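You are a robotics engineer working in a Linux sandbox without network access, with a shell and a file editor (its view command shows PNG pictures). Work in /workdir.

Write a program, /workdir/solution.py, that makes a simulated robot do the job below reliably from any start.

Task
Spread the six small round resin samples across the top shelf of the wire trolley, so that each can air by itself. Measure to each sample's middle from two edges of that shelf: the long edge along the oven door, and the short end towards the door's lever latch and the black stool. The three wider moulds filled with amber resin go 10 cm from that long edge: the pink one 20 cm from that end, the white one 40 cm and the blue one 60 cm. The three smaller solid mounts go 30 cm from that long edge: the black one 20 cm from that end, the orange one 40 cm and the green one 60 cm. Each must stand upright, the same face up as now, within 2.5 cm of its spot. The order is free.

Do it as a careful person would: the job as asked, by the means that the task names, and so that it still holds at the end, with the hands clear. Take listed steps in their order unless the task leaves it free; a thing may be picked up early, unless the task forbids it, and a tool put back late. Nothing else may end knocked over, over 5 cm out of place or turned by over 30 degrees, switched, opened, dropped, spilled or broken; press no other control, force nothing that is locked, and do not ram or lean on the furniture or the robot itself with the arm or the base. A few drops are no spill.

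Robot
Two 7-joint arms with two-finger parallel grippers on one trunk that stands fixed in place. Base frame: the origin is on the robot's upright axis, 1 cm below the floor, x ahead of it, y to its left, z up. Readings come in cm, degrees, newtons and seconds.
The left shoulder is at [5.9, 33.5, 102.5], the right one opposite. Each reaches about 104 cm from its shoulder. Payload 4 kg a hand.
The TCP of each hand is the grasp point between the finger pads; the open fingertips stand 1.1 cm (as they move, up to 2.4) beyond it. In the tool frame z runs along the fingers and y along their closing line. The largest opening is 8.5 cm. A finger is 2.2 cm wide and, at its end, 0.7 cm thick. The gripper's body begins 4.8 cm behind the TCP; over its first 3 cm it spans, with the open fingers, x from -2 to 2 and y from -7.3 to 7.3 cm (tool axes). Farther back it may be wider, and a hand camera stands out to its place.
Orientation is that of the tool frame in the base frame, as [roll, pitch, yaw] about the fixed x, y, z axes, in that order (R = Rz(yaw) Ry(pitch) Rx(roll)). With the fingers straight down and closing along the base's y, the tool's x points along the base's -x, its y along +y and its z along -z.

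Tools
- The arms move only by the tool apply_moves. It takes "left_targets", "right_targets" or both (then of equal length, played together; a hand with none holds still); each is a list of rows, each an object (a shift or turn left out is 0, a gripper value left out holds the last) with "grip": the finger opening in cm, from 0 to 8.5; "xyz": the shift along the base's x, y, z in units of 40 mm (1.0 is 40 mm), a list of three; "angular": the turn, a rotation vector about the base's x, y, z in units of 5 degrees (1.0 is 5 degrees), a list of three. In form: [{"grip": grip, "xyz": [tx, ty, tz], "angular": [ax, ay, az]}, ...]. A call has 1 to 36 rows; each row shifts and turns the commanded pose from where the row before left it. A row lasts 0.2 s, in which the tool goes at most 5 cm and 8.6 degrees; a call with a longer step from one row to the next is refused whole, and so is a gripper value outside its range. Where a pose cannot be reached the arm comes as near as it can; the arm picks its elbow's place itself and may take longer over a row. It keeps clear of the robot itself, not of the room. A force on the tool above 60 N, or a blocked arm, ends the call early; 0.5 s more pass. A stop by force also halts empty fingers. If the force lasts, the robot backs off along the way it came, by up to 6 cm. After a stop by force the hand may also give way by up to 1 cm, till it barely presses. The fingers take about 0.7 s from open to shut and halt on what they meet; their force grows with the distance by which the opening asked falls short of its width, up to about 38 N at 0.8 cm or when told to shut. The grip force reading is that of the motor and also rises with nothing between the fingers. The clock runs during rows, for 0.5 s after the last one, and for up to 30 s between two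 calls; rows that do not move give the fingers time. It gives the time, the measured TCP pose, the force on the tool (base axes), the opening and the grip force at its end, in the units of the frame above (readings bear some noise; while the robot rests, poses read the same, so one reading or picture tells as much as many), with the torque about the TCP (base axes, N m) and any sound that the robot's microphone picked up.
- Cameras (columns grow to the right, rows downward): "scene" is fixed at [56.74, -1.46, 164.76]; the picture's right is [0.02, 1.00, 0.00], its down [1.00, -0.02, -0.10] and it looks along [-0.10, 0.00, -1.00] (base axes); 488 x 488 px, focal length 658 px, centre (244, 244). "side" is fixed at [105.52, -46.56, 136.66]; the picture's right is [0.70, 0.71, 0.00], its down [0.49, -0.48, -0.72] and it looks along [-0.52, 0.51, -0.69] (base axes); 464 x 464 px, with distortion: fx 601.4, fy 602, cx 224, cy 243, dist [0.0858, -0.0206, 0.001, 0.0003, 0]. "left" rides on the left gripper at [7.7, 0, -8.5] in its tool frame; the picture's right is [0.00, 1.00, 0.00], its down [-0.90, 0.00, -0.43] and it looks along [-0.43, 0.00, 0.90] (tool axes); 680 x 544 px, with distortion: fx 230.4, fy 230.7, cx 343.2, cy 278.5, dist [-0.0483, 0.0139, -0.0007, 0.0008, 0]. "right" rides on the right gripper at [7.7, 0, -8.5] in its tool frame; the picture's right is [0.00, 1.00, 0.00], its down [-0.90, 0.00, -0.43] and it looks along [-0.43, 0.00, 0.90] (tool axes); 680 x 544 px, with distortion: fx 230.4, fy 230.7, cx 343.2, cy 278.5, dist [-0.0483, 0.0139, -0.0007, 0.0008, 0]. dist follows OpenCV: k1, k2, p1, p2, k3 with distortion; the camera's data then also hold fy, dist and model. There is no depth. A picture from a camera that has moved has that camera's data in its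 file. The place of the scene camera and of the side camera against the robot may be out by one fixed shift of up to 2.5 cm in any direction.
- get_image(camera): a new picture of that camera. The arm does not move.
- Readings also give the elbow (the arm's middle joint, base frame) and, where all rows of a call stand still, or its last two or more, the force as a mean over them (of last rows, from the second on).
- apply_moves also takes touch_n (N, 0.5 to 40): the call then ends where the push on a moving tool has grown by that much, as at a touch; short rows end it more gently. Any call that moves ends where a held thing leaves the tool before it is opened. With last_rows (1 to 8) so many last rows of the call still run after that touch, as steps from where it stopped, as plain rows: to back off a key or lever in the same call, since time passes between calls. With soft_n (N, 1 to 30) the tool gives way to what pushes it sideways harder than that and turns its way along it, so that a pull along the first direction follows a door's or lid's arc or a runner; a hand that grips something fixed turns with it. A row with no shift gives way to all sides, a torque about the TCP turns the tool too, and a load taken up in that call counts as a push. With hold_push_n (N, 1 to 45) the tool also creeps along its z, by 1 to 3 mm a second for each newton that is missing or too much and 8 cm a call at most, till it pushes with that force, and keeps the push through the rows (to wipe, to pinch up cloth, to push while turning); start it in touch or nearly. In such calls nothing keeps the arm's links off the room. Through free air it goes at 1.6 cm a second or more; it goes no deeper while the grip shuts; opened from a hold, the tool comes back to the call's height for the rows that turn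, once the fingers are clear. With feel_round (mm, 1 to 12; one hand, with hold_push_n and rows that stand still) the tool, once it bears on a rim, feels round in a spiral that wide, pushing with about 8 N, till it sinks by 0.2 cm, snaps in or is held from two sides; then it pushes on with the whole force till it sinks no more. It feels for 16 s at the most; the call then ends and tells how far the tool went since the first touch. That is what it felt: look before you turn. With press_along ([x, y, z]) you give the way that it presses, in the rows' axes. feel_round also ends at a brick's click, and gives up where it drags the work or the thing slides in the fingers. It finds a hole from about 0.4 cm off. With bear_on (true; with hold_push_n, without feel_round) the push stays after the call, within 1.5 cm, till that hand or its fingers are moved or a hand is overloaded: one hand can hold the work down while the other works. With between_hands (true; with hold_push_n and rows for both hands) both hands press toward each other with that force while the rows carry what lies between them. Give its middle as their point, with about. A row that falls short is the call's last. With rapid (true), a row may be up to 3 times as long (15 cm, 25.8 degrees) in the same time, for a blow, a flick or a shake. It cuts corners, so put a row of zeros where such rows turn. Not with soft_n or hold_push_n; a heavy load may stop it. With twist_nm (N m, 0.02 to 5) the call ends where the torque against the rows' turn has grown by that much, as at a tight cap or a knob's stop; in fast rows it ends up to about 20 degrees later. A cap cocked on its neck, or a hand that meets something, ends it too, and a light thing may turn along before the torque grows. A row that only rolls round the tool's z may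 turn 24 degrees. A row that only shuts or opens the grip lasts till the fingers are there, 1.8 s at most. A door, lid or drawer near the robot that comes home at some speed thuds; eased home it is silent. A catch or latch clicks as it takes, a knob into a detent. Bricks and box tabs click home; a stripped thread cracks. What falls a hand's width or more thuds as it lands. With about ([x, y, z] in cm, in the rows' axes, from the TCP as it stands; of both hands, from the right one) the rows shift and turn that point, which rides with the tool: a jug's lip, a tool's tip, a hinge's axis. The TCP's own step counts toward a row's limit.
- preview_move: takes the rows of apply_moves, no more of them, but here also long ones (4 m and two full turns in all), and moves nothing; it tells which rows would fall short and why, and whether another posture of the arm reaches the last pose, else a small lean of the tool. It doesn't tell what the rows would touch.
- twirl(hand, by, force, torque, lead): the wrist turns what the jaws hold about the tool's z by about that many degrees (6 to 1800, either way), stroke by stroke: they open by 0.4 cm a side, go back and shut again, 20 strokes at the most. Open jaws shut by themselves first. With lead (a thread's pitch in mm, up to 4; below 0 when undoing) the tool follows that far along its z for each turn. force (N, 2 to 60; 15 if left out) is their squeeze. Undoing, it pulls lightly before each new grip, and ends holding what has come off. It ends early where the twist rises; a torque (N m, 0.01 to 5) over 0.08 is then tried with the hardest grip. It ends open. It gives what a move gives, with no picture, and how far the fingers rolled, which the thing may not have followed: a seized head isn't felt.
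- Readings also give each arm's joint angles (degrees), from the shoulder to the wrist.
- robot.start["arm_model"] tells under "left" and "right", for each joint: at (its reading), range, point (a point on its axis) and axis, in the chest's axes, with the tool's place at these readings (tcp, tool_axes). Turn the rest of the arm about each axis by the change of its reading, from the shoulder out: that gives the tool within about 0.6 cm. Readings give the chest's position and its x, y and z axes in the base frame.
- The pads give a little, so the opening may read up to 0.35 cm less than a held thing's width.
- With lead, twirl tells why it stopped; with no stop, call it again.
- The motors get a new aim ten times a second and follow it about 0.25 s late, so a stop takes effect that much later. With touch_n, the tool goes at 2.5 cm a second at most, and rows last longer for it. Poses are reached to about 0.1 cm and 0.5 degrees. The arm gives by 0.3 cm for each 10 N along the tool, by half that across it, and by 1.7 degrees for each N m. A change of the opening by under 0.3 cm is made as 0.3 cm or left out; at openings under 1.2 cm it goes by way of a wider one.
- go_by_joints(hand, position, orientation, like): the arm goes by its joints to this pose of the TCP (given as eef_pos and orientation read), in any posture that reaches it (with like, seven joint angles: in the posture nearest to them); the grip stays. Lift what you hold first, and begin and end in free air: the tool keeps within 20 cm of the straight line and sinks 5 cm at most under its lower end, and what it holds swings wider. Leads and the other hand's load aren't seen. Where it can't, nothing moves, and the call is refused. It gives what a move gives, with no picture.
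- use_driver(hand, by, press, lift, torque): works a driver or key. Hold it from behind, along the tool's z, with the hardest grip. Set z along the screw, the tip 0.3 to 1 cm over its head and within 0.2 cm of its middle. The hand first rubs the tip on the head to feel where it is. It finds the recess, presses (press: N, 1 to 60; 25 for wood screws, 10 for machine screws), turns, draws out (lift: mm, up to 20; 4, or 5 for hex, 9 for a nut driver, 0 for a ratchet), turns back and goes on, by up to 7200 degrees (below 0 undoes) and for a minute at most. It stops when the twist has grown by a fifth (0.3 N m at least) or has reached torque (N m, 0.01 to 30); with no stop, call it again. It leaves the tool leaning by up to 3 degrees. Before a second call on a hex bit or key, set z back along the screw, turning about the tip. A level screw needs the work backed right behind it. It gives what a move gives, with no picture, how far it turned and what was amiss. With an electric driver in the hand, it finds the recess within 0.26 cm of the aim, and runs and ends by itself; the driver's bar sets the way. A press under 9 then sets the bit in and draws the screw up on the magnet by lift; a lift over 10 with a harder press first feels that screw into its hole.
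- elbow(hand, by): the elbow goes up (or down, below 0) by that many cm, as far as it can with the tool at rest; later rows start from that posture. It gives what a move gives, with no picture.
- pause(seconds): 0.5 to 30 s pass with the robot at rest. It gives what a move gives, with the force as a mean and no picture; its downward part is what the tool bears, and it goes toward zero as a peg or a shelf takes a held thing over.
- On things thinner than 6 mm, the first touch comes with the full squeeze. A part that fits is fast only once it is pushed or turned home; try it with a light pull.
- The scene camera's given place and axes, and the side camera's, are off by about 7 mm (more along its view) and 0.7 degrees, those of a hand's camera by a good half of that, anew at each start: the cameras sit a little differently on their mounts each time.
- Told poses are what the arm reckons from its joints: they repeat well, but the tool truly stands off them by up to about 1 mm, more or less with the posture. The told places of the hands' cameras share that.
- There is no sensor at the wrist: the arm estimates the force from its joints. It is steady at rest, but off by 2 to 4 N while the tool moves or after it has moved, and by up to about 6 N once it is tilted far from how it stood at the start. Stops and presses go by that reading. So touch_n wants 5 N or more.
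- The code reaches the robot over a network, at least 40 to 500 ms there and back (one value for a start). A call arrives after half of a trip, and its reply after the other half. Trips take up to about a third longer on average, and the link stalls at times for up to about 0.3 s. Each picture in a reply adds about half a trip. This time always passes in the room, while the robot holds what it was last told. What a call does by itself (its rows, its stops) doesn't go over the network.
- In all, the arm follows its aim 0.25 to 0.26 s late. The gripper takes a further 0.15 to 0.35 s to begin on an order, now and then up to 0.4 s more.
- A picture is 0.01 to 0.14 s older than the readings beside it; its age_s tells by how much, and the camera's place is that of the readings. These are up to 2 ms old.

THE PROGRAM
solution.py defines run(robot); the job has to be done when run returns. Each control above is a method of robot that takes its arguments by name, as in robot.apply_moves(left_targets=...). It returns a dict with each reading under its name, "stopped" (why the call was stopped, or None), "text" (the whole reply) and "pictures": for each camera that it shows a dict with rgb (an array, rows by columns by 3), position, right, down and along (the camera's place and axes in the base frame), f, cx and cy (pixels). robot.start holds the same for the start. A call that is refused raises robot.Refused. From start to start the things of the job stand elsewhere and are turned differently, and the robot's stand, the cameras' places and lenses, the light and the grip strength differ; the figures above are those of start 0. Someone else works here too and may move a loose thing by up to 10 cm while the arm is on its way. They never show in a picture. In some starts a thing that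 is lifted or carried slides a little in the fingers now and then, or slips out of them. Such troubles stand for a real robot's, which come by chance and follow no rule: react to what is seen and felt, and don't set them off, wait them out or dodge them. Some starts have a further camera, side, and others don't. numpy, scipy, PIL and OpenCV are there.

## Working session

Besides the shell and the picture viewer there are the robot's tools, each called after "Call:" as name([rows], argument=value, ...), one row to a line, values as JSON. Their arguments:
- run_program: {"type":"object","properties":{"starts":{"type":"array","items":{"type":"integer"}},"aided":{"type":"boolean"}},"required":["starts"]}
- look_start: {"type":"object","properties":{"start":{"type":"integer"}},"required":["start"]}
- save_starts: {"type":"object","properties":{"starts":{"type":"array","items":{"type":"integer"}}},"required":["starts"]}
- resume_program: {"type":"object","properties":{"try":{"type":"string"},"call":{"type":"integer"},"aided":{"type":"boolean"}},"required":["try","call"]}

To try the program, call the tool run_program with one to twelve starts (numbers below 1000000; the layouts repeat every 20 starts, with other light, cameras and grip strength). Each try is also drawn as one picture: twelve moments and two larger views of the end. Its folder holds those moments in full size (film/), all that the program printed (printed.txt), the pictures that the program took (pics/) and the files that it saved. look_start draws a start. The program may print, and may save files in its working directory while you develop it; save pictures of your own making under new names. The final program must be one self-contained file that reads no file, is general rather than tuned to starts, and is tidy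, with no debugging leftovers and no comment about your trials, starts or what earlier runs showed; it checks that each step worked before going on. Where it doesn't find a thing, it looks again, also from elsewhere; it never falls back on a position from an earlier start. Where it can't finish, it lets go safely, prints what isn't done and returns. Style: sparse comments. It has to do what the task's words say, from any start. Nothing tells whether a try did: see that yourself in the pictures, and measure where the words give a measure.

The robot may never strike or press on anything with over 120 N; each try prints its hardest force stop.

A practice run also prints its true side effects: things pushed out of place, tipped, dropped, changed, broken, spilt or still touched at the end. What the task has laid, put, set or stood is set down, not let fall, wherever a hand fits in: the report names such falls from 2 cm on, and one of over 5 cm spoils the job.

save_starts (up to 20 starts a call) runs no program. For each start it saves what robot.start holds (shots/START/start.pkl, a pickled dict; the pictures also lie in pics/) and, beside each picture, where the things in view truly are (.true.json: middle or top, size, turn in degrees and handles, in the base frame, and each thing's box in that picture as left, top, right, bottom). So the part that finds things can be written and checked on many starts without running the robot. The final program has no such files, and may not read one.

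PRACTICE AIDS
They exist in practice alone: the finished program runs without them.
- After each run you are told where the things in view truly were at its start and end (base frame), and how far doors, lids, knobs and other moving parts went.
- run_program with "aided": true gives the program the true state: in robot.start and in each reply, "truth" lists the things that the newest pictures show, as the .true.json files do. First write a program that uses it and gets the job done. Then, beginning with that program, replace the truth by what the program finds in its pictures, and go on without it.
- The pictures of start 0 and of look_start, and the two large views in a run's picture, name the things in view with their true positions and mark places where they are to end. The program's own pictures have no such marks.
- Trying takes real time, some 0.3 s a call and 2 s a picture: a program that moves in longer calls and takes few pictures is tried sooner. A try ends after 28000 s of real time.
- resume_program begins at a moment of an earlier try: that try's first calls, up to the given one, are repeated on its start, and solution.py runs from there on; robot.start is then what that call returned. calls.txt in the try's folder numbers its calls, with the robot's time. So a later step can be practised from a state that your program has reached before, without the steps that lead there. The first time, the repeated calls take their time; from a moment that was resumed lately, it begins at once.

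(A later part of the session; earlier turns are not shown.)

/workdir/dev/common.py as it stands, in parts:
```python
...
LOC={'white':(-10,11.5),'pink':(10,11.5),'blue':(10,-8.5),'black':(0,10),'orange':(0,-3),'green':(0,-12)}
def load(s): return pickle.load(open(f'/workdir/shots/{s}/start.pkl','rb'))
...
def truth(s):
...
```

View /workdir/dev/t.png

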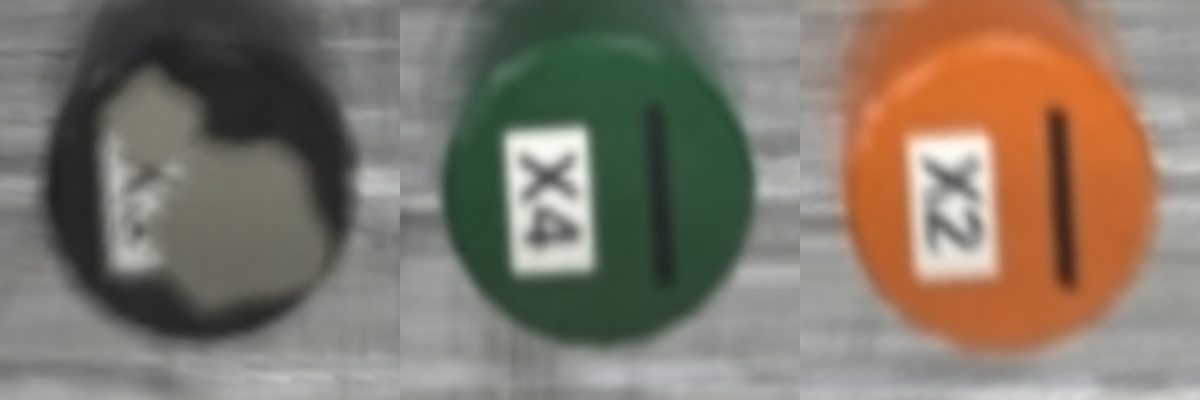

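```bash
cd /workdir/dev; cat > core.py <<'E'
"""Spreads the six resin samples over the top shelf of the wire trolley. Lengths in cm, angles in degrees."""
from collections import namedtuple
from functools import cached_property

import cv2
import numpy as np
from scipy import ndimage
from scipy.spatial.transform import Rotation

UP = np.array([0.0, 0.0, 1.0])
SIDE = {"left": 1, "right": -1}
SHOULDER = np.array([5.9, 33.5, 102.5])
HAND_LENGTH, WRIST_REACH = 31.0, (29.0, 70.8)
REST_POSTURE = [-50, 28, -42, 100, 21, 60, 135]

# Shelf frame: u runs across the shelf to the oven door, v along it away from the latch and the stool.
HALF_U, HALF_V, CROSS_V, PITCH = 19.9, 38.4, 12.8, 2.412
HANDLE_U, HANDLE_V, HANDLE_TOP, HANDLE_RADIUS = 21.3, 39.0, 20.0, 1.3
# Each rod: the axis it lies across, its place on that axis, height, radius and weight in a fit.
RODS = ([(0, (k - 7.5) * PITCH, -0.15, 0.13, 1.0) for k in range(16)]
        + [(0, s * HALF_U, -0.3, 0.28, 3.0) for s in (-1, 1)]
        + [(1, s * v, -0.5, 0.25, 3.0) for s in (-1, 1) for v in (HALF_V, CROSS_V)])
OFFSETS = np.arange(-1.8, 1.81, 0.04)

# Distances from the long edge at the door and from the short end at the latch.
SPOTS = {"pink": (10, 20), "white": (10, 40), "blue": (10, 60),
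         "black": (30, 20), "orange": (30, 40), "green": (30, 60)}
MOULDS = ("pink", "white", "blue")
# Hue, its spread and the least saturation.
COLOURS = {"amber": (49, 11, 0.32), "orange": (20, 10, 0.36), "pink": (348, 16, 0.18),
           "blue": (220, 25, 0.3), "green": (138, 28, 0.15), "red": (0, 7, 0.45)}

HIGH, HOVER, POISED, LIFT, TIP_CLEARANCE = 31.0, 9.0, 3.2, 1.5, 0.35
NEAR_ENOUGH = 1.2

Transfer = namedtuple("Transfer", "cost name hand lean pick_yaw pick_gap target drop_yaw drop_gap")


class Setback(Exception):
    """A step did not work out."""


def turn(axes, degrees):
    return Rotation.from_euler(axes, degrees, degrees=True).as_matrix()


def tool_axes(yaw, lean=0.0):
    return turn("z", yaw) @ turn("y", -lean) @ np.diag([-1.0, 1.0, -1.0])


def ramp(value, none, full):
    return np.clip((value - none) / (full - none), 0, 1)


def circle(count):
    angles = np.arange(count) * 2 * np.pi / count
    return np.stack([np.cos(angles), np.sin(angles), np.zeros(count)], 1)


def grid(span, step):
    ticks = [np.arange(-(s // step), s // step + 1) * step for s in span]
    return np.stack(np.meshgrid(*ticks), -1).reshape(-1, len(span))


def length(vectors):
    return np.linalg.norm(vectors, axis=-1)


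def size(name):
    return (2.08, 2.6) if name in MOULDS else (1.57, 1.75)


def squeeze(name):
    return 3.3 if name in MOULDS else 2.5


def fingertip(gap):
    """How far the fingertips stand beyond the TCP at this opening."""
    return 2.4 - 1.3 * ((gap - 1) / 7.5) ** 2


def goal(name):
    """The sample's spot, eased to the nearest place where it bridges two wires."""
    from_edge, from_end = SPOTS[name]
    return np.array([round((HALF_U - from_edge) / PITCH) * PITCH, from_end - HALF_V])


class Shelf:
    def __init__(self, centre, yaw):
        self.centre, self.yaw, self.axes = np.array(centre, float), yaw, turn("z", yaw)

    def to_base(self, u, v, h=0.0):
        return self.centre + np.stack(np.broadcast_arrays(u, v, h), -1) @ self.axes.T

    def from_base(self, points):
        return (points - self.centre) @ self.axes


class View:
    """A hand camera's picture; mounting is that camera's error (shift and turn), shared by its views."""

    def __init__(self, picture, hand, reading, mounting, white=None):
        self.hand, self.mounting = hand, mounting
        self.rgb = np.asarray(picture["rgb"], np.float32)
        self.told_place = np.array(picture["position"], float)
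        self.told_axes = np.array([picture[k] for k in ("right", "down", "along")], float).T
        self.focal = np.array([picture["f"], picture.get("fy", picture["f"])])
        self.middle = np.array([picture["cx"], picture["cy"]])
        self.dist = picture.get("dist", np.zeros(5))
        self.grey = np.log(self.rgb.mean(2) + 20)
        self.free = self._free_of_gripper(reading)
        self.white = self._floor_colour() if white is None else white

    @property
    def place(self):
        return self.told_place + self.told_axes @ self.mounting[:3]

    @property
    def axes(self):
        return self.told_axes @ Rotation.from_rotvec(self.mounting[3:], degrees=True).as_matrix()

    def project(self, points):
        d = (points - self.place) @ self.axes
        depth = np.maximum(d[..., 2], 0.3 * np.hypot(d[..., 0], d[..., 1]) + 1e-6)
        x, y = d[..., 0] / depth, d[..., 1] / depth
        k1, k2, p1, p2, k3 = self.dist
        r = x * x + y * y
        gain = 1 + r * (k1 + r * (k2 + r * k3))
        bent = [x * gain + 2 * p1 * x * y + p2 * (r + 2 * x * x),
                y * gain + 2 * p2 * x * y + p1 * (r + 2 * y * y)]
        return np.stack(bent, -1) * self.focal + self.middle

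    def read(self, layer, points):
        """The layer's values at a table of points; zero outside the picture."""
        return cv2.remap(layer, self.project(points).astype(np.float32), None, cv2.INTER_LINEAR)

    @cached_property
    def layers(self):
        smooth = cv2.GaussianBlur(self.rgb / self.white, (0, 0), 0.7)
        hue, saturation, value = cv2.split(cv2.cvtColor(smooth, cv2.COLOR_RGB2HSV))
        saturation = saturation * np.minimum(value / 0.3, 1)
        layers = {name: ramp(np.abs((hue - middle + 180) % 360 - 180), spread + 7, spread)
                  * ramp(saturation, 0.7 * least, 1.3 * least)
                  for name, (middle, spread, least) in COLOURS.items()}
        layers["black"] = np.log(0.95 / np.clip(value, 0.15, 0.95)) / 0.55 * ramp(saturation, 0.4, 0.2)
        layers["white"] = ramp(saturation, 0.25, 0.15) * ramp(value, 0.35, 0.55) * (1 - layers["pink"])
        return layers

    def _free_of_gripper(self, reading):
        tcp = np.array(reading[self.hand + "_eef_pos"])
        tool = turn("xyz", reading[self.hand + "_orientation"])
        half = reading[self.hand + "_finger_gap"] / 2
        tip = fingertip(2 * half)
        finger = [(1.2, half, tip + 0.2), (1.2, half + 1, tip + 0.2), (1.4, half, -2.5), (1.4, half + 2, -2.5)]
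        link = [(2, half, tip - 4), (2, half + 3, tip - 4), (2, 0.3, -8), (2, 6, -8)]
        palm = [(3.2, 0, -6), (3.2, 3.2, -6), (4, 0, -9), (4, 4, -9)]
        free = np.ones(self.grey.shape, np.float32)
        for part in (finger, link, palm):
            for side in (-1, 1):
                corners = np.array([(s * x, side * y, z) for x, y, z in part for s in (-1, 1)])
                pixels = self.project(tcp + corners @ tool.T).round().astype(np.int32)
                cv2.fillConvexPoly(free, cv2.convexHull(pixels), 0)
        return free

    def _floor_colour(self):
        x, y = np.meshgrid(np.arange(25.0, 75), np.arange(-60.0, 70))
        floor = np.stack([x, y, np.ones_like(x)], -1)
        colours = self.read(self.rgb, floor)[self.read(self.free, floor) > 0.99]
        brightness = colours.sum(1)
        low, high = np.percentile(brightness, [50, 85])
        return colours[(brightness >= low) & (brightness <= high)].mean(0)


def wire_direction(views, height):
    x, y = np.meshgrid(np.arange(20, 100, 0.15), np.arange(-60, 70, 0.15), indexing="ij")
    points = np.stack([x, y, np.full_like(x, height)], -1)
    bins = np.arange(-35, 35.1, 0.25)
    votes = np.zeros(len(bins) - 1)
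    for view in views:
        flat = cv2.GaussianBlur(view.read(view.grey, points), (0, 0), 1.0)
        valid = cv2.erode(view.read(view.free, points), np.ones((25, 25))) > 0.99
        gx, gy = cv2.Scharr(flat, -1, 0, 1), cv2.Scharr(flat, -1, 1, 0)
        a, b = (cv2.GaussianBlur(t, (0, 0), 6)[valid] for t in (gx * gx - gy * gy, 2 * gx * gy))
        votes += np.histogram(np.degrees(np.arctan2(b, a)) / 2, bins, weights=np.hypot(a, b) ** 0.5)[0]
    return bins[ndimage.gaussian_filter1d(votes, 4).argmax()] + 0.125


def rod_map(flat, valid, axis, radius, step):
    """How well a whole rod centred at each cell matches a picture laid flat on the shelf's plane."""
    smooth = ndimage.uniform_filter1d(flat, 13, axis=1 - axis)
    slope = np.abs(ndimage.gaussian_filter1d(smooth, 0.7, axis=axis, order=1))
    half = int(round(np.hypot(radius, 0.16) / step))
    ridge = np.tanh(np.sqrt(np.roll(slope, half, axis) * np.roll(slope, -half, axis)) / 0.07)
    ridge = (ridge - ndimage.uniform_filter1d(ridge, 17, axis=axis)) * valid
    ridge = ndimage.gaussian_filter1d(ridge, 1.0, axis=axis)
    return ndimage.uniform_filter1d(ridge, int(2 * (HALF_V, HALF_U)[axis] / step), axis=1 - axis, mode="constant")


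def search_shelf(views):
    """Slides the pattern of rods over all places and heights in front of the robot."""
    step, heights = 0.15, np.arange(54.5, 63, 0.5)
    frame = Shelf((60, 5, 0), wire_direction(views, heights.mean()))
    u, v = np.meshgrid(np.arange(-50, 50, step), np.arange(-75, 75, step), indexing="ij")
    inner = np.ix_(np.abs(u[:, 0]) < 28, np.abs(v[0]) < 35)
    scores = np.zeros((len(views), len(heights)) + u[inner].shape, np.float32)
    for k, height in enumerate(heights):
        points = frame.to_base(u, v, height - 0.3)
        for score, view in zip(scores, views):
            flat, free = cv2.split(view.read(np.dstack([view.grey, view.free]), points))
            valid = cv2.erode(free, np.ones((15, 15))) > 0.99
            maps = {kind: rod_map(flat, valid, *kind, step) for kind in {(rod[0], rod[3]) for rod in RODS}}
            for axis, place, _, radius, weight in RODS:
                score[k] += weight * np.roll(maps[axis, radius], -round(place / step), axis)[inner]
    total = ndimage.gaussian_filter(ndimage.maximum_filter(scores, (1, 3, 7, 7)).sum(0), (0.7, 1.5, 1.5))
    k, i, j = np.unravel_index(total.argmax(), total.shape)
    return Shelf(frame.to_base(u[inner][i, j], v[inner][i, j], heights[k]), frame.yaw)


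def rod_evidence(view, shelf):
    """For each short piece of rod in view: how rod-like the picture is at each sideways offset."""
    pieces = np.array([[(place, along)[axis], (along, place)[axis], height, axis, radius, weight]
                       for axis, place, height, radius, weight in RODS
                       for along in np.linspace(-1, 1, (16, 9)[axis]) * ((HALF_V, HALF_U)[axis] - 3.5)])
    middles = shelf.to_base(*pieces[:, :3].T)
    along = shelf.axes.T[1 - pieces[:, 3].astype(int)]
    across = np.cross(along, middles - view.place)
    pixels = length(across) / view.focal[0]
    across /= length(across)[:, None]
    points = (middles[:, None, None] + OFFSETS[:, None, None] * across[:, None, None]
              + np.linspace(-2, 2, 9)[:, None] * along[:, None, None])
    values = view.read(np.dstack([view.grey, view.free]), points.reshape(len(pieces), -1, 3))
    grey, free = np.moveaxis(values.reshape(points.shape[:3] + (2,)), -1, 0)
    seen = free[:, np.abs(OFFSETS) < 1].min((1, 2)) > 0.99
    slopes = np.abs(ndimage.gaussian_filter1d(grey, 0.8, axis=1, order=1)).mean(2) / (OFFSETS[1] - OFFSETS[0])
    response = np.zeros(slopes.shape)
    for k in np.flatnonzero(seen):
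        half, level = np.hypot(pieces[k, 4], 0.8 * pixels[k]), grey[k].mean(1)
        edges = [np.interp(OFFSETS + s * half, OFFSETS, slopes[k]) * pixels[k] for s in (-1, 1)]
        sides = [np.interp(OFFSETS + s * (half + 1.2 * pixels[k]), OFFSETS, level) - level for s in (-1, 1)]
        response[k] = np.sqrt(edges[0] * edges[1]) + 0.5 * np.sqrt(np.maximum(sides[0] * sides[1], 0))
    response /= response.mean(1, keepdims=True) + 0.03
    return pieces[seen], middles[seen], across[seen], response[seen]


def fit_shelf(views, shelf, calibrate=False):
    """Pulls the rods onto the pictures; calibrate also fits the shelf's height and the cameras' mountings."""
    mountings = {view.hand: view.mounting for view in views if calibrate}
    spread = np.array([10, 10, 10 if calibrate else 1e-4, 10] + [0.3, 0.3, 0.4, 0.35, 0.35, 0.35] * len(mountings))
    for width in (0.6, 0.4, 0.25, 0.15, 0.1):
        slopes, responses, weights = [], [], []
        for view in views:
            pieces, middles, across, response = rod_evidence(view, shelf)
            camera = np.hstack([across @ view.axes, np.radians(np.cross(middles - view.place, across) @ view.axes)])
            slopes.append(np.hstack([across, np.radians(np.cross(middles - shelf.centre, across)[:, 2:])]
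                                    + [-camera * (hand == view.hand) for hand in mountings]))
            responses.append(response)
            weights.append(pieces[:, 5])
        slope, strength, weight = np.vstack(slopes), np.vstack(responses) ** 3, np.concatenate(weights)
        now = np.concatenate([np.zeros(4), *mountings.values()])
        change = np.zeros(len(now))
        for _ in range(12):
            pull = strength * np.exp(-0.5 * ((OFFSETS - (slope @ change)[:, None]) / width) ** 2)
            mass = pull.sum(1) + 1e-9
            trust = 10 * weight * mass / (mass + 100 * width)
            change = np.linalg.solve(slope.T @ (slope * trust[:, None]) + np.diag(spread ** -2),
                                     slope.T @ (trust * (pull @ OFFSETS) / mass) - now / spread ** 2)
        shelf = Shelf(shelf.centre + change[:3], shelf.yaw + change[3])
        for mounting, part in zip(mountings.values(), change[4:].reshape(-1, 6)):
            mounting += part
    return shelf


def rod_contrast(views, shelf):
    """How well the wires, the long rails and the short rods show where expected; chance gives under 1."""
    evidence = [rod_evidence(view, shelf) for view in views]
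    pieces = np.vstack([e[0] for e in evidence])
    contrast = np.vstack([e[-1] for e in evidence])[:, np.abs(OFFSETS) < 0.07].mean(1)
    wire, short = pieces[:, 5] == 1, pieces[:, 3] == 1
    return [contrast[kind].sum() / max(kind.sum(), 1) for kind in (wire, ~wire & ~short, short)]


def settle_shelf(views, shelf, calibrate=False):
    """The wires repeat, so the rails must tell the right fit from those a wire or two beside it."""
    shelf = fit_shelf(views, shelf, calibrate)
    fits = [fit_shelf(views, Shelf(shelf.to_base(k * PITCH, 0), shelf.yaw)) for k in range(-2, 3)]
    return fit_shelf(views, max(fits, key=lambda fit: sum(rod_contrast(views, fit))), calibrate)


def likeness(view, name, feet, margin, count):
    """For a sample standing at each of feet: the match of its outline and top face, and the share in view."""
    radius, height = size(name)
    ring, feet = circle(count), feet[:, None]
    facing = (((view.place - feet) * ring).sum(2) > radius)[..., None]

    def outline(colour, near, far):
        edge = feet + np.where(facing, near[0] * ring + near[1] * UP, far[0] * ring + far[1] * UP)
        layer = np.dstack([view.layers[colour], view.free])
        inside, outside = view.read(layer, edge - margin * ring), view.read(layer, edge + margin * ring)
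        seen = inside[..., 1] * outside[..., 1]
        step = (np.clip(inside[..., 0] - outside[..., 0], -1, 1) * seen).sum(1)
        return np.maximum(step, 0) / np.maximum(seen.sum(1), 0.6 * count), seen.mean(1)

    rim = view.read(view.layers[name], feet + (radius - 0.2) * ring + height * UP)
    if name in MOULDS:
        resin, seen = outline("amber", (1.65, height), (1.58, 2.0))
        if name == "white":
            return resin * ramp(rim.mean(1), 0.3, 0.8), ramp(resin, 0, 0.5), seen
        return outline(name, (radius, 0), (radius, height))[0], ramp(resin, 0, 0.5), seen
    body, seen = outline(name, (radius, 0.05), (radius, height))
    top = view.read(view.layers[name], feet + np.vstack([0.4 * circle(6), 0.7 * circle(12)]) + height * UP)
    mark = np.median(rim, axis=1) - np.quantile(top, 0.7 if name == "black" else 0.1, axis=1)
    return body * ramp(np.quantile(rim, 0.25, axis=1), -0.3, 0.7), ramp(mark, 0.1, 0.6), seen


def locate(views, shelf, name, around=(0, 0), span=(HALF_U, HALF_V)):
    """The sample's likeliest place on the shelf, and a score for it from 0 to 1."""
    def scores(places, margin, count):
        feet = shelf.to_base(*places.T)
        body, face, seen = np.moveaxis([likeness(view, name, feet, margin, count) for view in views], 1, 0)
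        weight = ramp(seen, 0.4, 0.7) * [ramp(length(feet - view.place), 90, 35) for view in views]
        votes = (np.sqrt(body * (0.3 + 0.7 * face)) * weight).sum(0)
        return (votes / np.maximum(weight.sum(0), min(len(views), 1.2))) ** 2

    places = around + grid(span, 0.4)
    rough = scores(places, 0.3, 12)
    found = []
    for _ in range(4):
        peak = places[rough.argmax()]
        rough[length(places - peak) < 1.2] = -1
        close = peak + grid((0.55, 0.55), 0.06)
        fine = scores(close, 0.2, 32)
        found.append((close[fine >= fine.max() - 0.01].mean(0), fine.max()))
    return max(found, key=lambda result: result[1])


def find_drive(views, shelf, samples):
    """Places on the shelf that the red flash drive covers."""
    places = grid((HALF_U, HALF_V), 0.5)
    points = shelf.to_base(*places.T, 0.7)[None]
    red, seen = sum(view.read(np.dstack([view.layers["red"] * view.free, view.free]), points)[0] for view in views).T
    places = places[red > np.maximum(0.6 * seen, 1.1)]
    return [place for place in places if all(length(place - other) > 3 for other in samples)]


def hand_room(shelf, tcp, axes, gap, obstacles):
    """The least distance from the hand to the trolley's handles and to upright cylinders (u, v, radius, height)."""
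    tip = fingertip(gap)
    half = [(0.6, gap / 2 + 0.4, tip - 0.5, 0.6), (-0.6, gap / 2 + 0.4, tip - 0.5, 0.6),
            (0, gap / 2 + 0.6, tip - 2, 1.2), (0, gap / 2 + 1, tip - 4, 1.8), (0, 5, -6, 2.7),
            (7.7, 0, -10, 3.3), (6, 2.5, -17, 3.2)] + [(0, 0, -z, 5) for z in range(10, 36, 4)]
    balls = np.array([(x, side * y, z, radius) for x, y, z, radius in half for side in (-1, 1)])
    u, v, h = shelf.from_base(tcp + balls[:, :3] @ axes.T).T
    in_plane = np.where(h > HANDLE_TOP, h - HANDLE_TOP, np.minimum(HANDLE_TOP - h, np.abs(HANDLE_U - np.abs(u))))
    room = np.hypot(HANDLE_V - np.abs(v), in_plane) - HANDLE_RADIUS - 0.7
    for ou, ov, radius, height in obstacles:
        beside = np.maximum(np.hypot(u - ou, v - ov) - radius, 0)
        room = np.minimum(room, np.hypot(beside, np.maximum(h - height, 0)))
    return (room - balls[:, 3]).min()


def carry_route(name, start, end, obstacles):
    """A corner to carry the sample by and the lift: low and round the other things, else just over them."""
    corners = np.vstack([(start + end) / 2, grid((14, 28), 1.5)])
    share = np.linspace(0, 1, 30)[:, None, None]
    ways = np.vstack([start + share * (corners - start), corners + share * (end - corners)])
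    room = np.full(len(corners), 3.0)
    for u, v, radius, _ in obstacles:
        room = np.minimum(room, length(ways - (u, v)).min(0) - radius - size(name)[0] - 1.3)
    cost = length(corners - start) + length(end - corners) + 8 * (3 - room)
    best = cost.argmin()
    return corners[best], LIFT if room[best] > 0.7 else POISED, cost[best]


class Job:
    def __init__(self, robot):
        self.robot, self.reading = robot, robot.start
        self.mountings = {hand: np.zeros(6) for hand in SIDE}
        self.whites, self.places, self.drive = {}, {}, []
        self.shelf, self.parked = None, set()

    def pose(self, hand):
        return np.array(self.reading[hand + "_eef_pos"]), turn("xyz", self.reading[hand + "_orientation"])

    def gap(self, hand):
        return self.reading[hand + "_finger_gap"]

    def glide(self, hand, poses, step=3.0, **options):
        """Moves through the poses in straight lines; gives the reason if it was stopped."""
        rows = []
        place, axes = self.pose(hand)
        for next_place, next_axes in poses:
            shift, spin = next_place - place, Rotation.from_matrix(next_axes @ axes.T).as_rotvec(degrees=True)
            count = int(max(length(shift) / step, length(spin) / 7)) + 1
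            rows += [{"xyz": (shift / count / 4).tolist(), "angular": (spin / count / 5).tolist()}] * count
            place, axes = next_place, next_axes
        self.parked.discard(hand)
        for k in range(0, len(rows), 36):
            self.reading = self.robot.apply_moves(**{hand + "_targets": rows[k:k + 36]}, **options)
            if self.reading["stopped"]:
                return self.reading["stopped"]
        return None

    def move(self, hand, poses, step=3.0, within=0.7, **options):
        stopped = self.glide(hand, poses, step, **options)
        if stopped or length(self.pose(hand)[0] - poses[-1][0]) > within:
            raise Setback(f"the {hand} hand did not get there: {stopped or 'it fell short'}")

    def grip(self, hand, gap):
        if abs(self.gap(hand) - gap) > 0.25:
            self.reading = self.robot.apply_moves(**{hand + "_targets": [{"grip": float(gap)}]})

    def rise(self, hand, height):
        place, axes = self.pose(hand)
        lift = self.shelf.centre[2] + height - place[2]
        if lift > 0.5:
            self.move(hand, [(place + lift * UP, axes)], step=min(max(lift / 5, 1), 3), within=3)

    def gateway(self, place):
        """A point above the handles from which this place on the shelf is reached in a straight line."""
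        u, v, _ = self.shelf.from_base(place)
        return self.shelf.to_base(min(u, (u - 10) / 2), np.clip(v, -24, 24), HIGH)

    def park(self, hand):
        if hand in self.parked:
            return
        self.rise(hand, HOVER)
        place, axes = self.pose(hand)
        if self.shelf.from_base(place)[2] < HANDLE_TOP - 3:
            self.glide(hand, [(self.gateway(place), axes)])
        self.rise(hand, HIGH)
        rest = np.array([45, 50 * SIDE[hand], self.shelf.centre[2] + HIGH + 3])
        axes = tool_axes(45 * SIDE[hand])
        angles = Rotation.from_matrix(axes).as_euler("xyz", degrees=True)
        try:
            self.reading = self.robot.go_by_joints(hand=hand, position=rest.tolist(),
                                                   orientation=angles.tolist(), like=REST_POSTURE)
        except self.robot.Refused:
            self.glide(hand, [(rest, axes)])
        if length(self.pose(hand)[0] - rest) > 3:
            raise Setback(f"the {hand} hand did not get out of the way")
        self.parked.add(hand)

    def travel(self, hand, place, axes):
        for other in SIDE:
            if other != hand:
                self.park(other)
        self.rise(hand, HOVER)
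        from_above = self.shelf.from_base(self.pose(hand)[0])[2] > HANDLE_TOP > self.shelf.from_base(place)[2]
        self.move(hand, [(self.gateway(place), axes)] * int(from_above) + [(place, axes)])

    def bearing(self, hand, place):
        return np.degrees(np.arctan2(place[1] - SIDE[hand] * SHOULDER[1], place[0] - SHOULDER[0]))

    def reaches(self, hand, place, axes):
        wrist = place - HAND_LENGTH * axes[:, 2]
        return WRIST_REACH[0] < length(wrist - SHOULDER * (1, SIDE[hand], 1)) < WRIST_REACH[1]

    def look(self, hand):
        picture = self.robot.get_image(camera=hand)["pictures"][hand]
        view = View(picture, hand, self.reading, self.mountings[hand], self.whites.get(hand))
        self.whites[hand] = view.white
        return view

    def look_from(self, hand, u, v, height, swing, lean):
        """A picture from over the hand's half of the shelf, or from as near to there as the arm reaches."""
        for back in (0, 3, -3, 6, -6, 9, 12, 15):
            place = self.shelf.to_base(u - back, SIDE[hand] * v, height)
            axes = tool_axes(self.bearing(hand, place) + SIDE[hand] * swing, lean)
            if self.reaches(hand, place, axes) and hand_room(self.shelf, place, axes, 8.5, []) > 2:
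                self.travel(hand, place, axes)
                return [self.look(hand)]
        return []

    def survey(self, attempt):
        """Measures the shelf, the cameras' mountings and everything on the shelf from several sides."""
        du, dv = [(0, 0), (4, -6), (-5, 3), (0, -11)][attempt % 4]
        views = []
        for hand in sorted(SIDE, key=lambda hand: hand in self.parked):
            own = self.look_from(hand, du - 4, dv + 17, HIGH, 20, 0)
            if not own:
                raise Setback(f"the {hand} hand cannot get over the shelf")
            shelf = settle_shelf(own, self.shelf, calibrate=True)
            if min(rod_contrast(own, shelf)) < 1.4:
                self.mountings[hand][:] = 0
                shelf = settle_shelf(own, search_shelf(own), calibrate=True)
            if min(rod_contrast(own, shelf)) < 1.2:
                raise Setback("the top shelf was not recognised")
            self.shelf = shelf
            for vantage in ((du, dv + 19, 18, 55, 20), (du - 5, dv + 14, 15, 105, -20)):
                own += self.look_from(hand, *vantage)
                self.shelf = fit_shelf(own, self.shelf, calibrate=True)
            views += own
        self.shelf = settle_shelf(views, self.shelf, calibrate=True)
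        found = {name: locate(views, self.shelf, name) for name in SPOTS}
        self.places = {name: place for name, (place, score) in found.items() if score > 0.25}
        self.drive = find_drive(views, self.shelf, self.places.values())

    def spot(self, hand, name, follow_shelf=False):
        """Looks at the sample from close by and notes its place; gives how far off the old one that is."""
        view, expected = self.look(hand), self.shelf.to_base(*self.places[name])
        if follow_shelf:
            shelf = fit_shelf([view], self.shelf)
            if rod_contrast([view], shelf)[0] < 1.2:
                raise Setback("the shelf is not where it was")
            self.shelf = shelf
        place, score = locate([view], self.shelf, name, self.places[name], (2, 2))
        if score < 0.65:
            place, score = locate([view], self.shelf, name, self.places[name], (13, 13))
        if score < 0.5:
            raise Setback(f"the {name} sample was not seen standing where expected")
        self.places[name] = place
        return self.shelf.to_base(*place) - expected

    def obstacles(self, name):
        return ([(*place, *size(other)) for other, place in self.places.items() if other != name]
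                + [(*place, 1.5, 1.0) for place in self.drive])

    def grasp_pose(self, name, place, yaw, lean):
        axes = tool_axes(yaw, lean)
        radius, height = size(name)
        overlap = (height - TIP_CLEARANCE) / 2
        tips = TIP_CLEARANCE + 1.1 * abs(axes[2, 0])
        contact = self.shelf.to_base(*place, tips - overlap * axes[2, 2])
        return contact - (fingertip(2 * radius) - overlap) * axes[:, 2], axes

    def best_grasp(self, name, hand, place, lean, gaps):
        """The cheapest (cost, yaw, opening) that reaches the place with room for the hand, or None."""
        options, obstacles = [], self.obstacles(name)
        for swing in range(20, 171, 15):
            yaw = self.bearing(hand, self.shelf.to_base(*place)) + SIDE[hand] * swing
            tcp, axes = self.grasp_pose(name, place, yaw, lean)
            if self.reaches(hand, tcp, axes):
                shut = hand_room(self.shelf, tcp, axes, 2 * size(name)[0], obstacles)
                for rank, gap in enumerate(gaps):
                    room = min(shut, hand_room(self.shelf, tcp, axes, gap, obstacles))
                    if room > 0.1:
                        options.append((swing / 10 + 4 * rank + 20 * max(1.2 - room, 0), yaw, gap))
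        return min(options, default=None)

    def plan(self, name, start, target):
        width, plans = 2 * size(name)[0], []
        for hand in SIDE:
            for lean in (0, 10, 18, 25, 30, 35, -15, -30):
                pick = self.best_grasp(name, hand, start, lean, (8.5, width + 2.4, width + 1.2))
                drop = pick and self.best_grasp(name, hand, target, lean, (width + 2, width + 1))
                if drop:
                    cost = pick[0] + drop[0] + lean ** 2 / 10 + 15 * (hand in self.parked)
                    plans.append(Transfer(cost, name, hand, lean, *pick[1:], target, *drop[1:]))
        return min(plans, key=lambda plan: plan.cost, default=None)

    def next_transfer(self, names):
        """A move straight to a spot if there is one, else to a free place from which it can go on."""
        def is_free(name, place, room):
            return all(length(place - (u, v)) > size(name)[0] + r + room for u, v, r, _ in self.obstacles(name))

        def effort(plan):
            return plan.cost + carry_route(plan.name, self.places[plan.name], plan.target, self.obstacles(plan.name))[2]

        free = [name for name in names if is_free(name, goal(name), 0.8)]
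        direct = [plan for name in free if (plan := self.plan(name, self.places[name], goal(name)))]
        if direct:
            return min(direct, key=effort)
        in_the_way = [name for name in names if any(length(self.places[name] - goal(other)) < 5.5
                                                    for other in names if other != name)]
        for name in free + in_the_way:
            start, relays = self.places[name], []
            for stop in grid((12, 24), 4.0):
                if is_free(name, stop, 3) and all(length(stop - goal(other)) > 6 for other in SPOTS):
                    first = self.plan(name, start, stop)
                    second = first and self.plan(name, stop, goal(name))
                    if second:
                        relays.append((effort(first) + second.cost + length(stop - goal(name)), first))
            if relays:
                return min(relays, key=lambda relay: relay[0])[1]
        return None

    def holds(self, hand, name):
        return squeeze(name) + 0.2 < self.gap(hand) < 2 * size(name)[0] + 0.4

    def close_in(self, plan):
        """Lowers the open fingers round the sample, looking on the way; False if it has moved meanwhile."""
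        name, hand = plan.name, plan.hand

        def pose(above):
            tcp, axes = self.grasp_pose(name, self.places[name], plan.pick_yaw, plan.lean)
            return tcp + above * UP, axes

        self.travel(hand, *pose(HOVER - 2))
        self.grip(hand, plan.pick_gap)
        if length(self.spot(hand, name, follow_shelf=True)) > 0.8:
            return False
        drawn_back = fingertip(2 * size(name)[0]) - fingertip(plan.pick_gap)
        self.move(hand, [pose(POISED - TIP_CLEARANCE - 0.8 * drawn_back)], step=1.0)
        if length(self.spot(hand, name)) > 0.8:
            return False
        touched = self.glide(hand, [pose(0)], step=0.25, touch_n=6)
        if touched and self.pose(hand)[0][2] > pose(0)[0][2] + 0.2:
            return False
        return length(self.spot(hand, name)) < 0.5

    def set_down(self, hand, lowest, gap):
        """Lowers the hand until the shelf bears the sample, lets go and draws back."""
        for _ in range(2):
            place, axes = self.pose(hand)
            if place[2] > lowest + 0.4:
                self.glide(hand, [(np.append(place[:2], lowest - 0.2), axes)], step=0.13, touch_n=5)
        self.grip(hand, gap)
        self.rise(hand, HOVER)

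    def transfer(self, plan):
        name, hand = plan.name, plan.hand
        if not self.close_in(plan):
            print(f"The {name} sample is not between the fingers; aiming again.")
            return
        start, start_axes = self.pose(hand)
        end, end_axes = self.grasp_pose(name, plan.target, plan.drop_yaw, plan.lean)
        corner, lift, _ = carry_route(name, self.places[name], plan.target, self.obstacles(name))
        middle, middle_axes = self.grasp_pose(name, corner, (plan.pick_yaw + plan.drop_yaw) / 2, plan.lean)
        if not self.reaches(hand, middle, middle_axes):
            middle, lift = (start + end) / 2, POISED
        legs = [(0.5, [(start + lift * UP, start_axes)]),
                (2.0, [(middle + lift * UP, middle_axes), (end + lift * UP, end_axes)])]
        self.grip(hand, squeeze(name))
        in_hand = (self.shelf.to_base(*self.places[name]) - start) @ start_axes
        try:
            for step, poses in legs:
                if not self.holds(hand, name) or self.glide(hand, poses, step):
                    print(f"The {name} sample was not carried all the way; looking for it again.")
                    break
        finally:
            place, axes = self.pose(hand)
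            self.places[name] = self.shelf.from_base(place + axes @ in_hand)[:2]
            self.set_down(hand, start[2] if self.holds(hand, name) else place[2], plan.drop_gap)
        self.spot(hand, name, follow_shelf=True)

    def left_to_do(self):
        return [name for name in SPOTS if name not in self.places or length(self.places[name] - goal(name)) > NEAR_ENOUGH]

    def confirm(self):
        """Measures the shelf and the samples once more from above."""
        views = []
        for hand in sorted(SIDE, key=lambda hand: hand in self.parked):
            views += self.look_from(hand, -6, 6, HIGH - 7, 20, 15) + self.look_from(hand, -4, 17, HIGH, 20, 0)
        self.shelf = settle_shelf(views, self.shelf)
        if min(rod_contrast(views, self.shelf)) < 1.2:
            raise Setback("the shelf is not where it was")
        for name in SPOTS:
            self.places[name], score = locate(views, self.shelf, name, goal(name), (12, 12))
            if score < 0.25:
                del self.places[name]
                raise Setback(f"the {name} sample was not seen at its spot")

    def work(self):
        views = [View(self.reading["pictures"][hand], hand, self.reading, self.mountings[hand]) for hand in SIDE]
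        self.shelf = search_shelf(views)
        surveys, stale = 0, True
        for _ in range(50):
            try:
                if stale:
                    if surveys == 8:
                        return
                    surveys += 1
                    for hand in SIDE:
                        self.park(hand)
                    self.survey(surveys - 1)
                    stale = False
                if not self.left_to_do():
                    self.confirm()
                    if not self.left_to_do():
                        return
                plan = self.next_transfer([name for name in self.left_to_do() if name in self.places])
                if plan is None:
                    raise Setback("not found or out of reach: " + ", ".join(self.left_to_do()))
                self.transfer(plan)
            except (Setback, self.robot.Refused) as trouble:
                print(f"Looking again: {trouble}.")
                stale = True


def run(robot):
    job = Job(robot)
    job.work()
    for hand in SIDE:
        try:
            job.park(hand)
        except (Setback, robot.Refused) as trouble:
            print(f"Not done: {trouble}.")
    for name in job.left_to_do():
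        print(f"Not done: the {name} sample was not seen standing at its spot.")
    if not job.left_to_do():
        print("All six samples stand at their spots.")
E
cat > wrap.py <<'E'


# ---- development wrapper ----
_run = run
def run(robot):
    import pickle, time, traceback
    log = []
    state = {}
    def wrap(obj, name, show):
        f = getattr(obj, name) if not isinstance(obj, dict) else obj[name]
        f = getattr(f, 'orig', f)
        def g(*a, **k):
            r = f(*a, **k); show(r, *a, **k); return r
        g.orig = f
        if isinstance(obj, dict): obj[name] = g
        else: setattr(obj, name, g)
    G = globals()
    wrap(G, 'locate', lambda r, views, shelf, name, *a, **k: print('   locate', name, len(views), r[0].round(2), '%.2f' % r[1]))
    def shl(r, views, *a, **k): print('   settle', len(views), r.centre.round(2), round(r.yaw, 2), np.round(rod_contrast(views, r), 2), views[0].mounting.round(2), views[-1].mounting.round(2))
    wrap(G, 'settle_shelf', shl)
    def gl(r, self, hand, poses, *a, **k):
        d = self.reading; p = self.pose(hand)[0]
        print('   glide', hand, 't', d['t'], self.shelf.from_base(p).round(2), 'err %.2f' % length(p - poses[-1][0]), 'F', d[hand + '_force'], 'gap', d[hand + '_finger_gap'], d[hand + '_finger_force'], 'j', np.round(d[hand + '_joint angles']).astype(int).tolist(), 'ez', d[hand + '_elbow'][2], ('STOP ' + r[:110]) if r else '')
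    wrap(Job, 'glide', gl)
    def lk(r, self, hand):
        log.append(dict(hand=hand, reading={k: v for k, v in self.reading.items() if k not in ('pictures', 'text', 'arm_model')}, shelf=(self.shelf.centre, self.shelf.yaw), mounting=r.mounting.copy(), white=r.white, places=dict(self.places)))
        state['job'] = self
        print('   look', len(log) - 1, hand)
    wrap(Job, 'look', lk)
    wrap(Job, 'next_transfer', lambda r, self, *a: print('PLAN', r and [np.round(x, 1).tolist() if not isinstance(x, str) else x for x in r], 'shelf', self.shelf.centre.round(2), round(self.shelf.yaw, 2), 'drive', len(self.drive)))
    try:
        _run(robot)
    finally:
        pickle.dump(log, open('log.pkl', 'wb'))
        print(' ' * 2500)
E
cat core.py wrap.py > ../solution.py; python3 -c "
from common import *
from core import *
import time
for s in (2,11,14,28,42):
    d=load(s);sh,pos=truth(s)
    class R: start=d
    j=Job(R);t=time.time()
    S=search_shelf([View(d['pictures'][h],h,d,np.zeros(6)) for h in SIDE]);print(s,(S.centre-sh[:3]).round(2),time.time()-t)
for s in range(20):
    d=load(s);sh,pos=truth(s)
    class R: start=d
    j=Job(R);j.shelf=Shelf(sh[:3],np.degrees(sh[3]));j.places={k:np.array(v,float) for k,v in LOC.items()};j.parked={'left'}
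    out=[];t=time.time()
    while j.left_to_do():
        p=j.next_transfer(j.left_to_do())
        c,l,_=carry_route(p.name,j.places[p.name],p.target,j.obstacles(p.name))
        out.append(f'{p.name}:{p.hand[0]}{p.lean}'+('^' if l>2 else '')+('' if length(p.target-goal(p.name))<.1 else str(p.target)))
        j.places[p.name]=p.target;j.parked=set(SIDE)-{p.hand}
    print(s,' '.join(out),round(time.time()-t,1))
"
```

```text
2 [-0.1  -0.23  0.  ] 3.606295585632324
11 [ 0.16  0.11 -0.5 ] 3.5606980323791504
14 [ 0.21  0.09 -0.3 ] 3.435140609741211
28 [ 0.82 -0.1  -0.6 ] 3.538172721862793
42 [ 0.36  0.2  -0.1 ] 3.7073843479156494
0 orange:r0 black:r0 white:r0 green:r0 pink:r10 blue:r18 1.2
1 orange:r10 black:l0 white:l0 green:l0 blue:l0 pink:l0 1.1
2 orange:r18 black:l18 green:l25 white:l30 pink:l25[0. 4.] pink:r25 blue:r30[0. 0.] blue:l18 3.5
3 orange:r0 black:r0 white:r10 green:r10 pink:r18 blue:l18 1.1
4 orange:r0 black:l0 white:l0 green:l0 blue:l0 pink:l10 1.1
5 orange:r0 black:r10 white:l10 green:l0 blue:l18 pink:l25 1.1
6 orange:r0 black:r10 white:r10 green:r10 blue:l10 pink:l18 1.2
7 orange:r0 black:r0 white:r10 green:r0 pink:r18 blue:r30 1.0
8 orange:r0 black:l0 white:l0 green:l0 blue:l0 pink:l10 1.3
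9 orange:r0 black:l0 white:l10 green:l0 blue:l18 pink:l25 1.0
10 orange:r0 black:r0 white:r0 green:r0 pink:r18 blue:l18 1.2
11 orange:r10 black:l0 white:l0 green:l0 blue:l0 pink:l0 1.1
12 orange:r0 black:r0 white:r0 green:r10 pink:r10 blue:l0 1.6
13 orange:r0 black:r10 white:l0 green:l0 blue:l10 pink:l18 1.1
14 orange:r0 black:r0 white:r0 green:r0 pink:r0 blue:l0 1.7
15 orange:r10 black:l0 white:l0 green:l0 blue:l0 pink:l10 1.0
16 orange:r0 black:r10 white:r10 green:r10 pink:r25 blue:l25 1.0
17 orange:r10 black:l0 white:l0 green:l0 blue:l0 pink:l10 1.1
18 orange:r0 black:r10 white:r18 green:l10 blue:l25 pink:l30 0.9
19 orange:r0 black:r0 white:r0 green:r0 pink:r10 blue:l10 1.3
```

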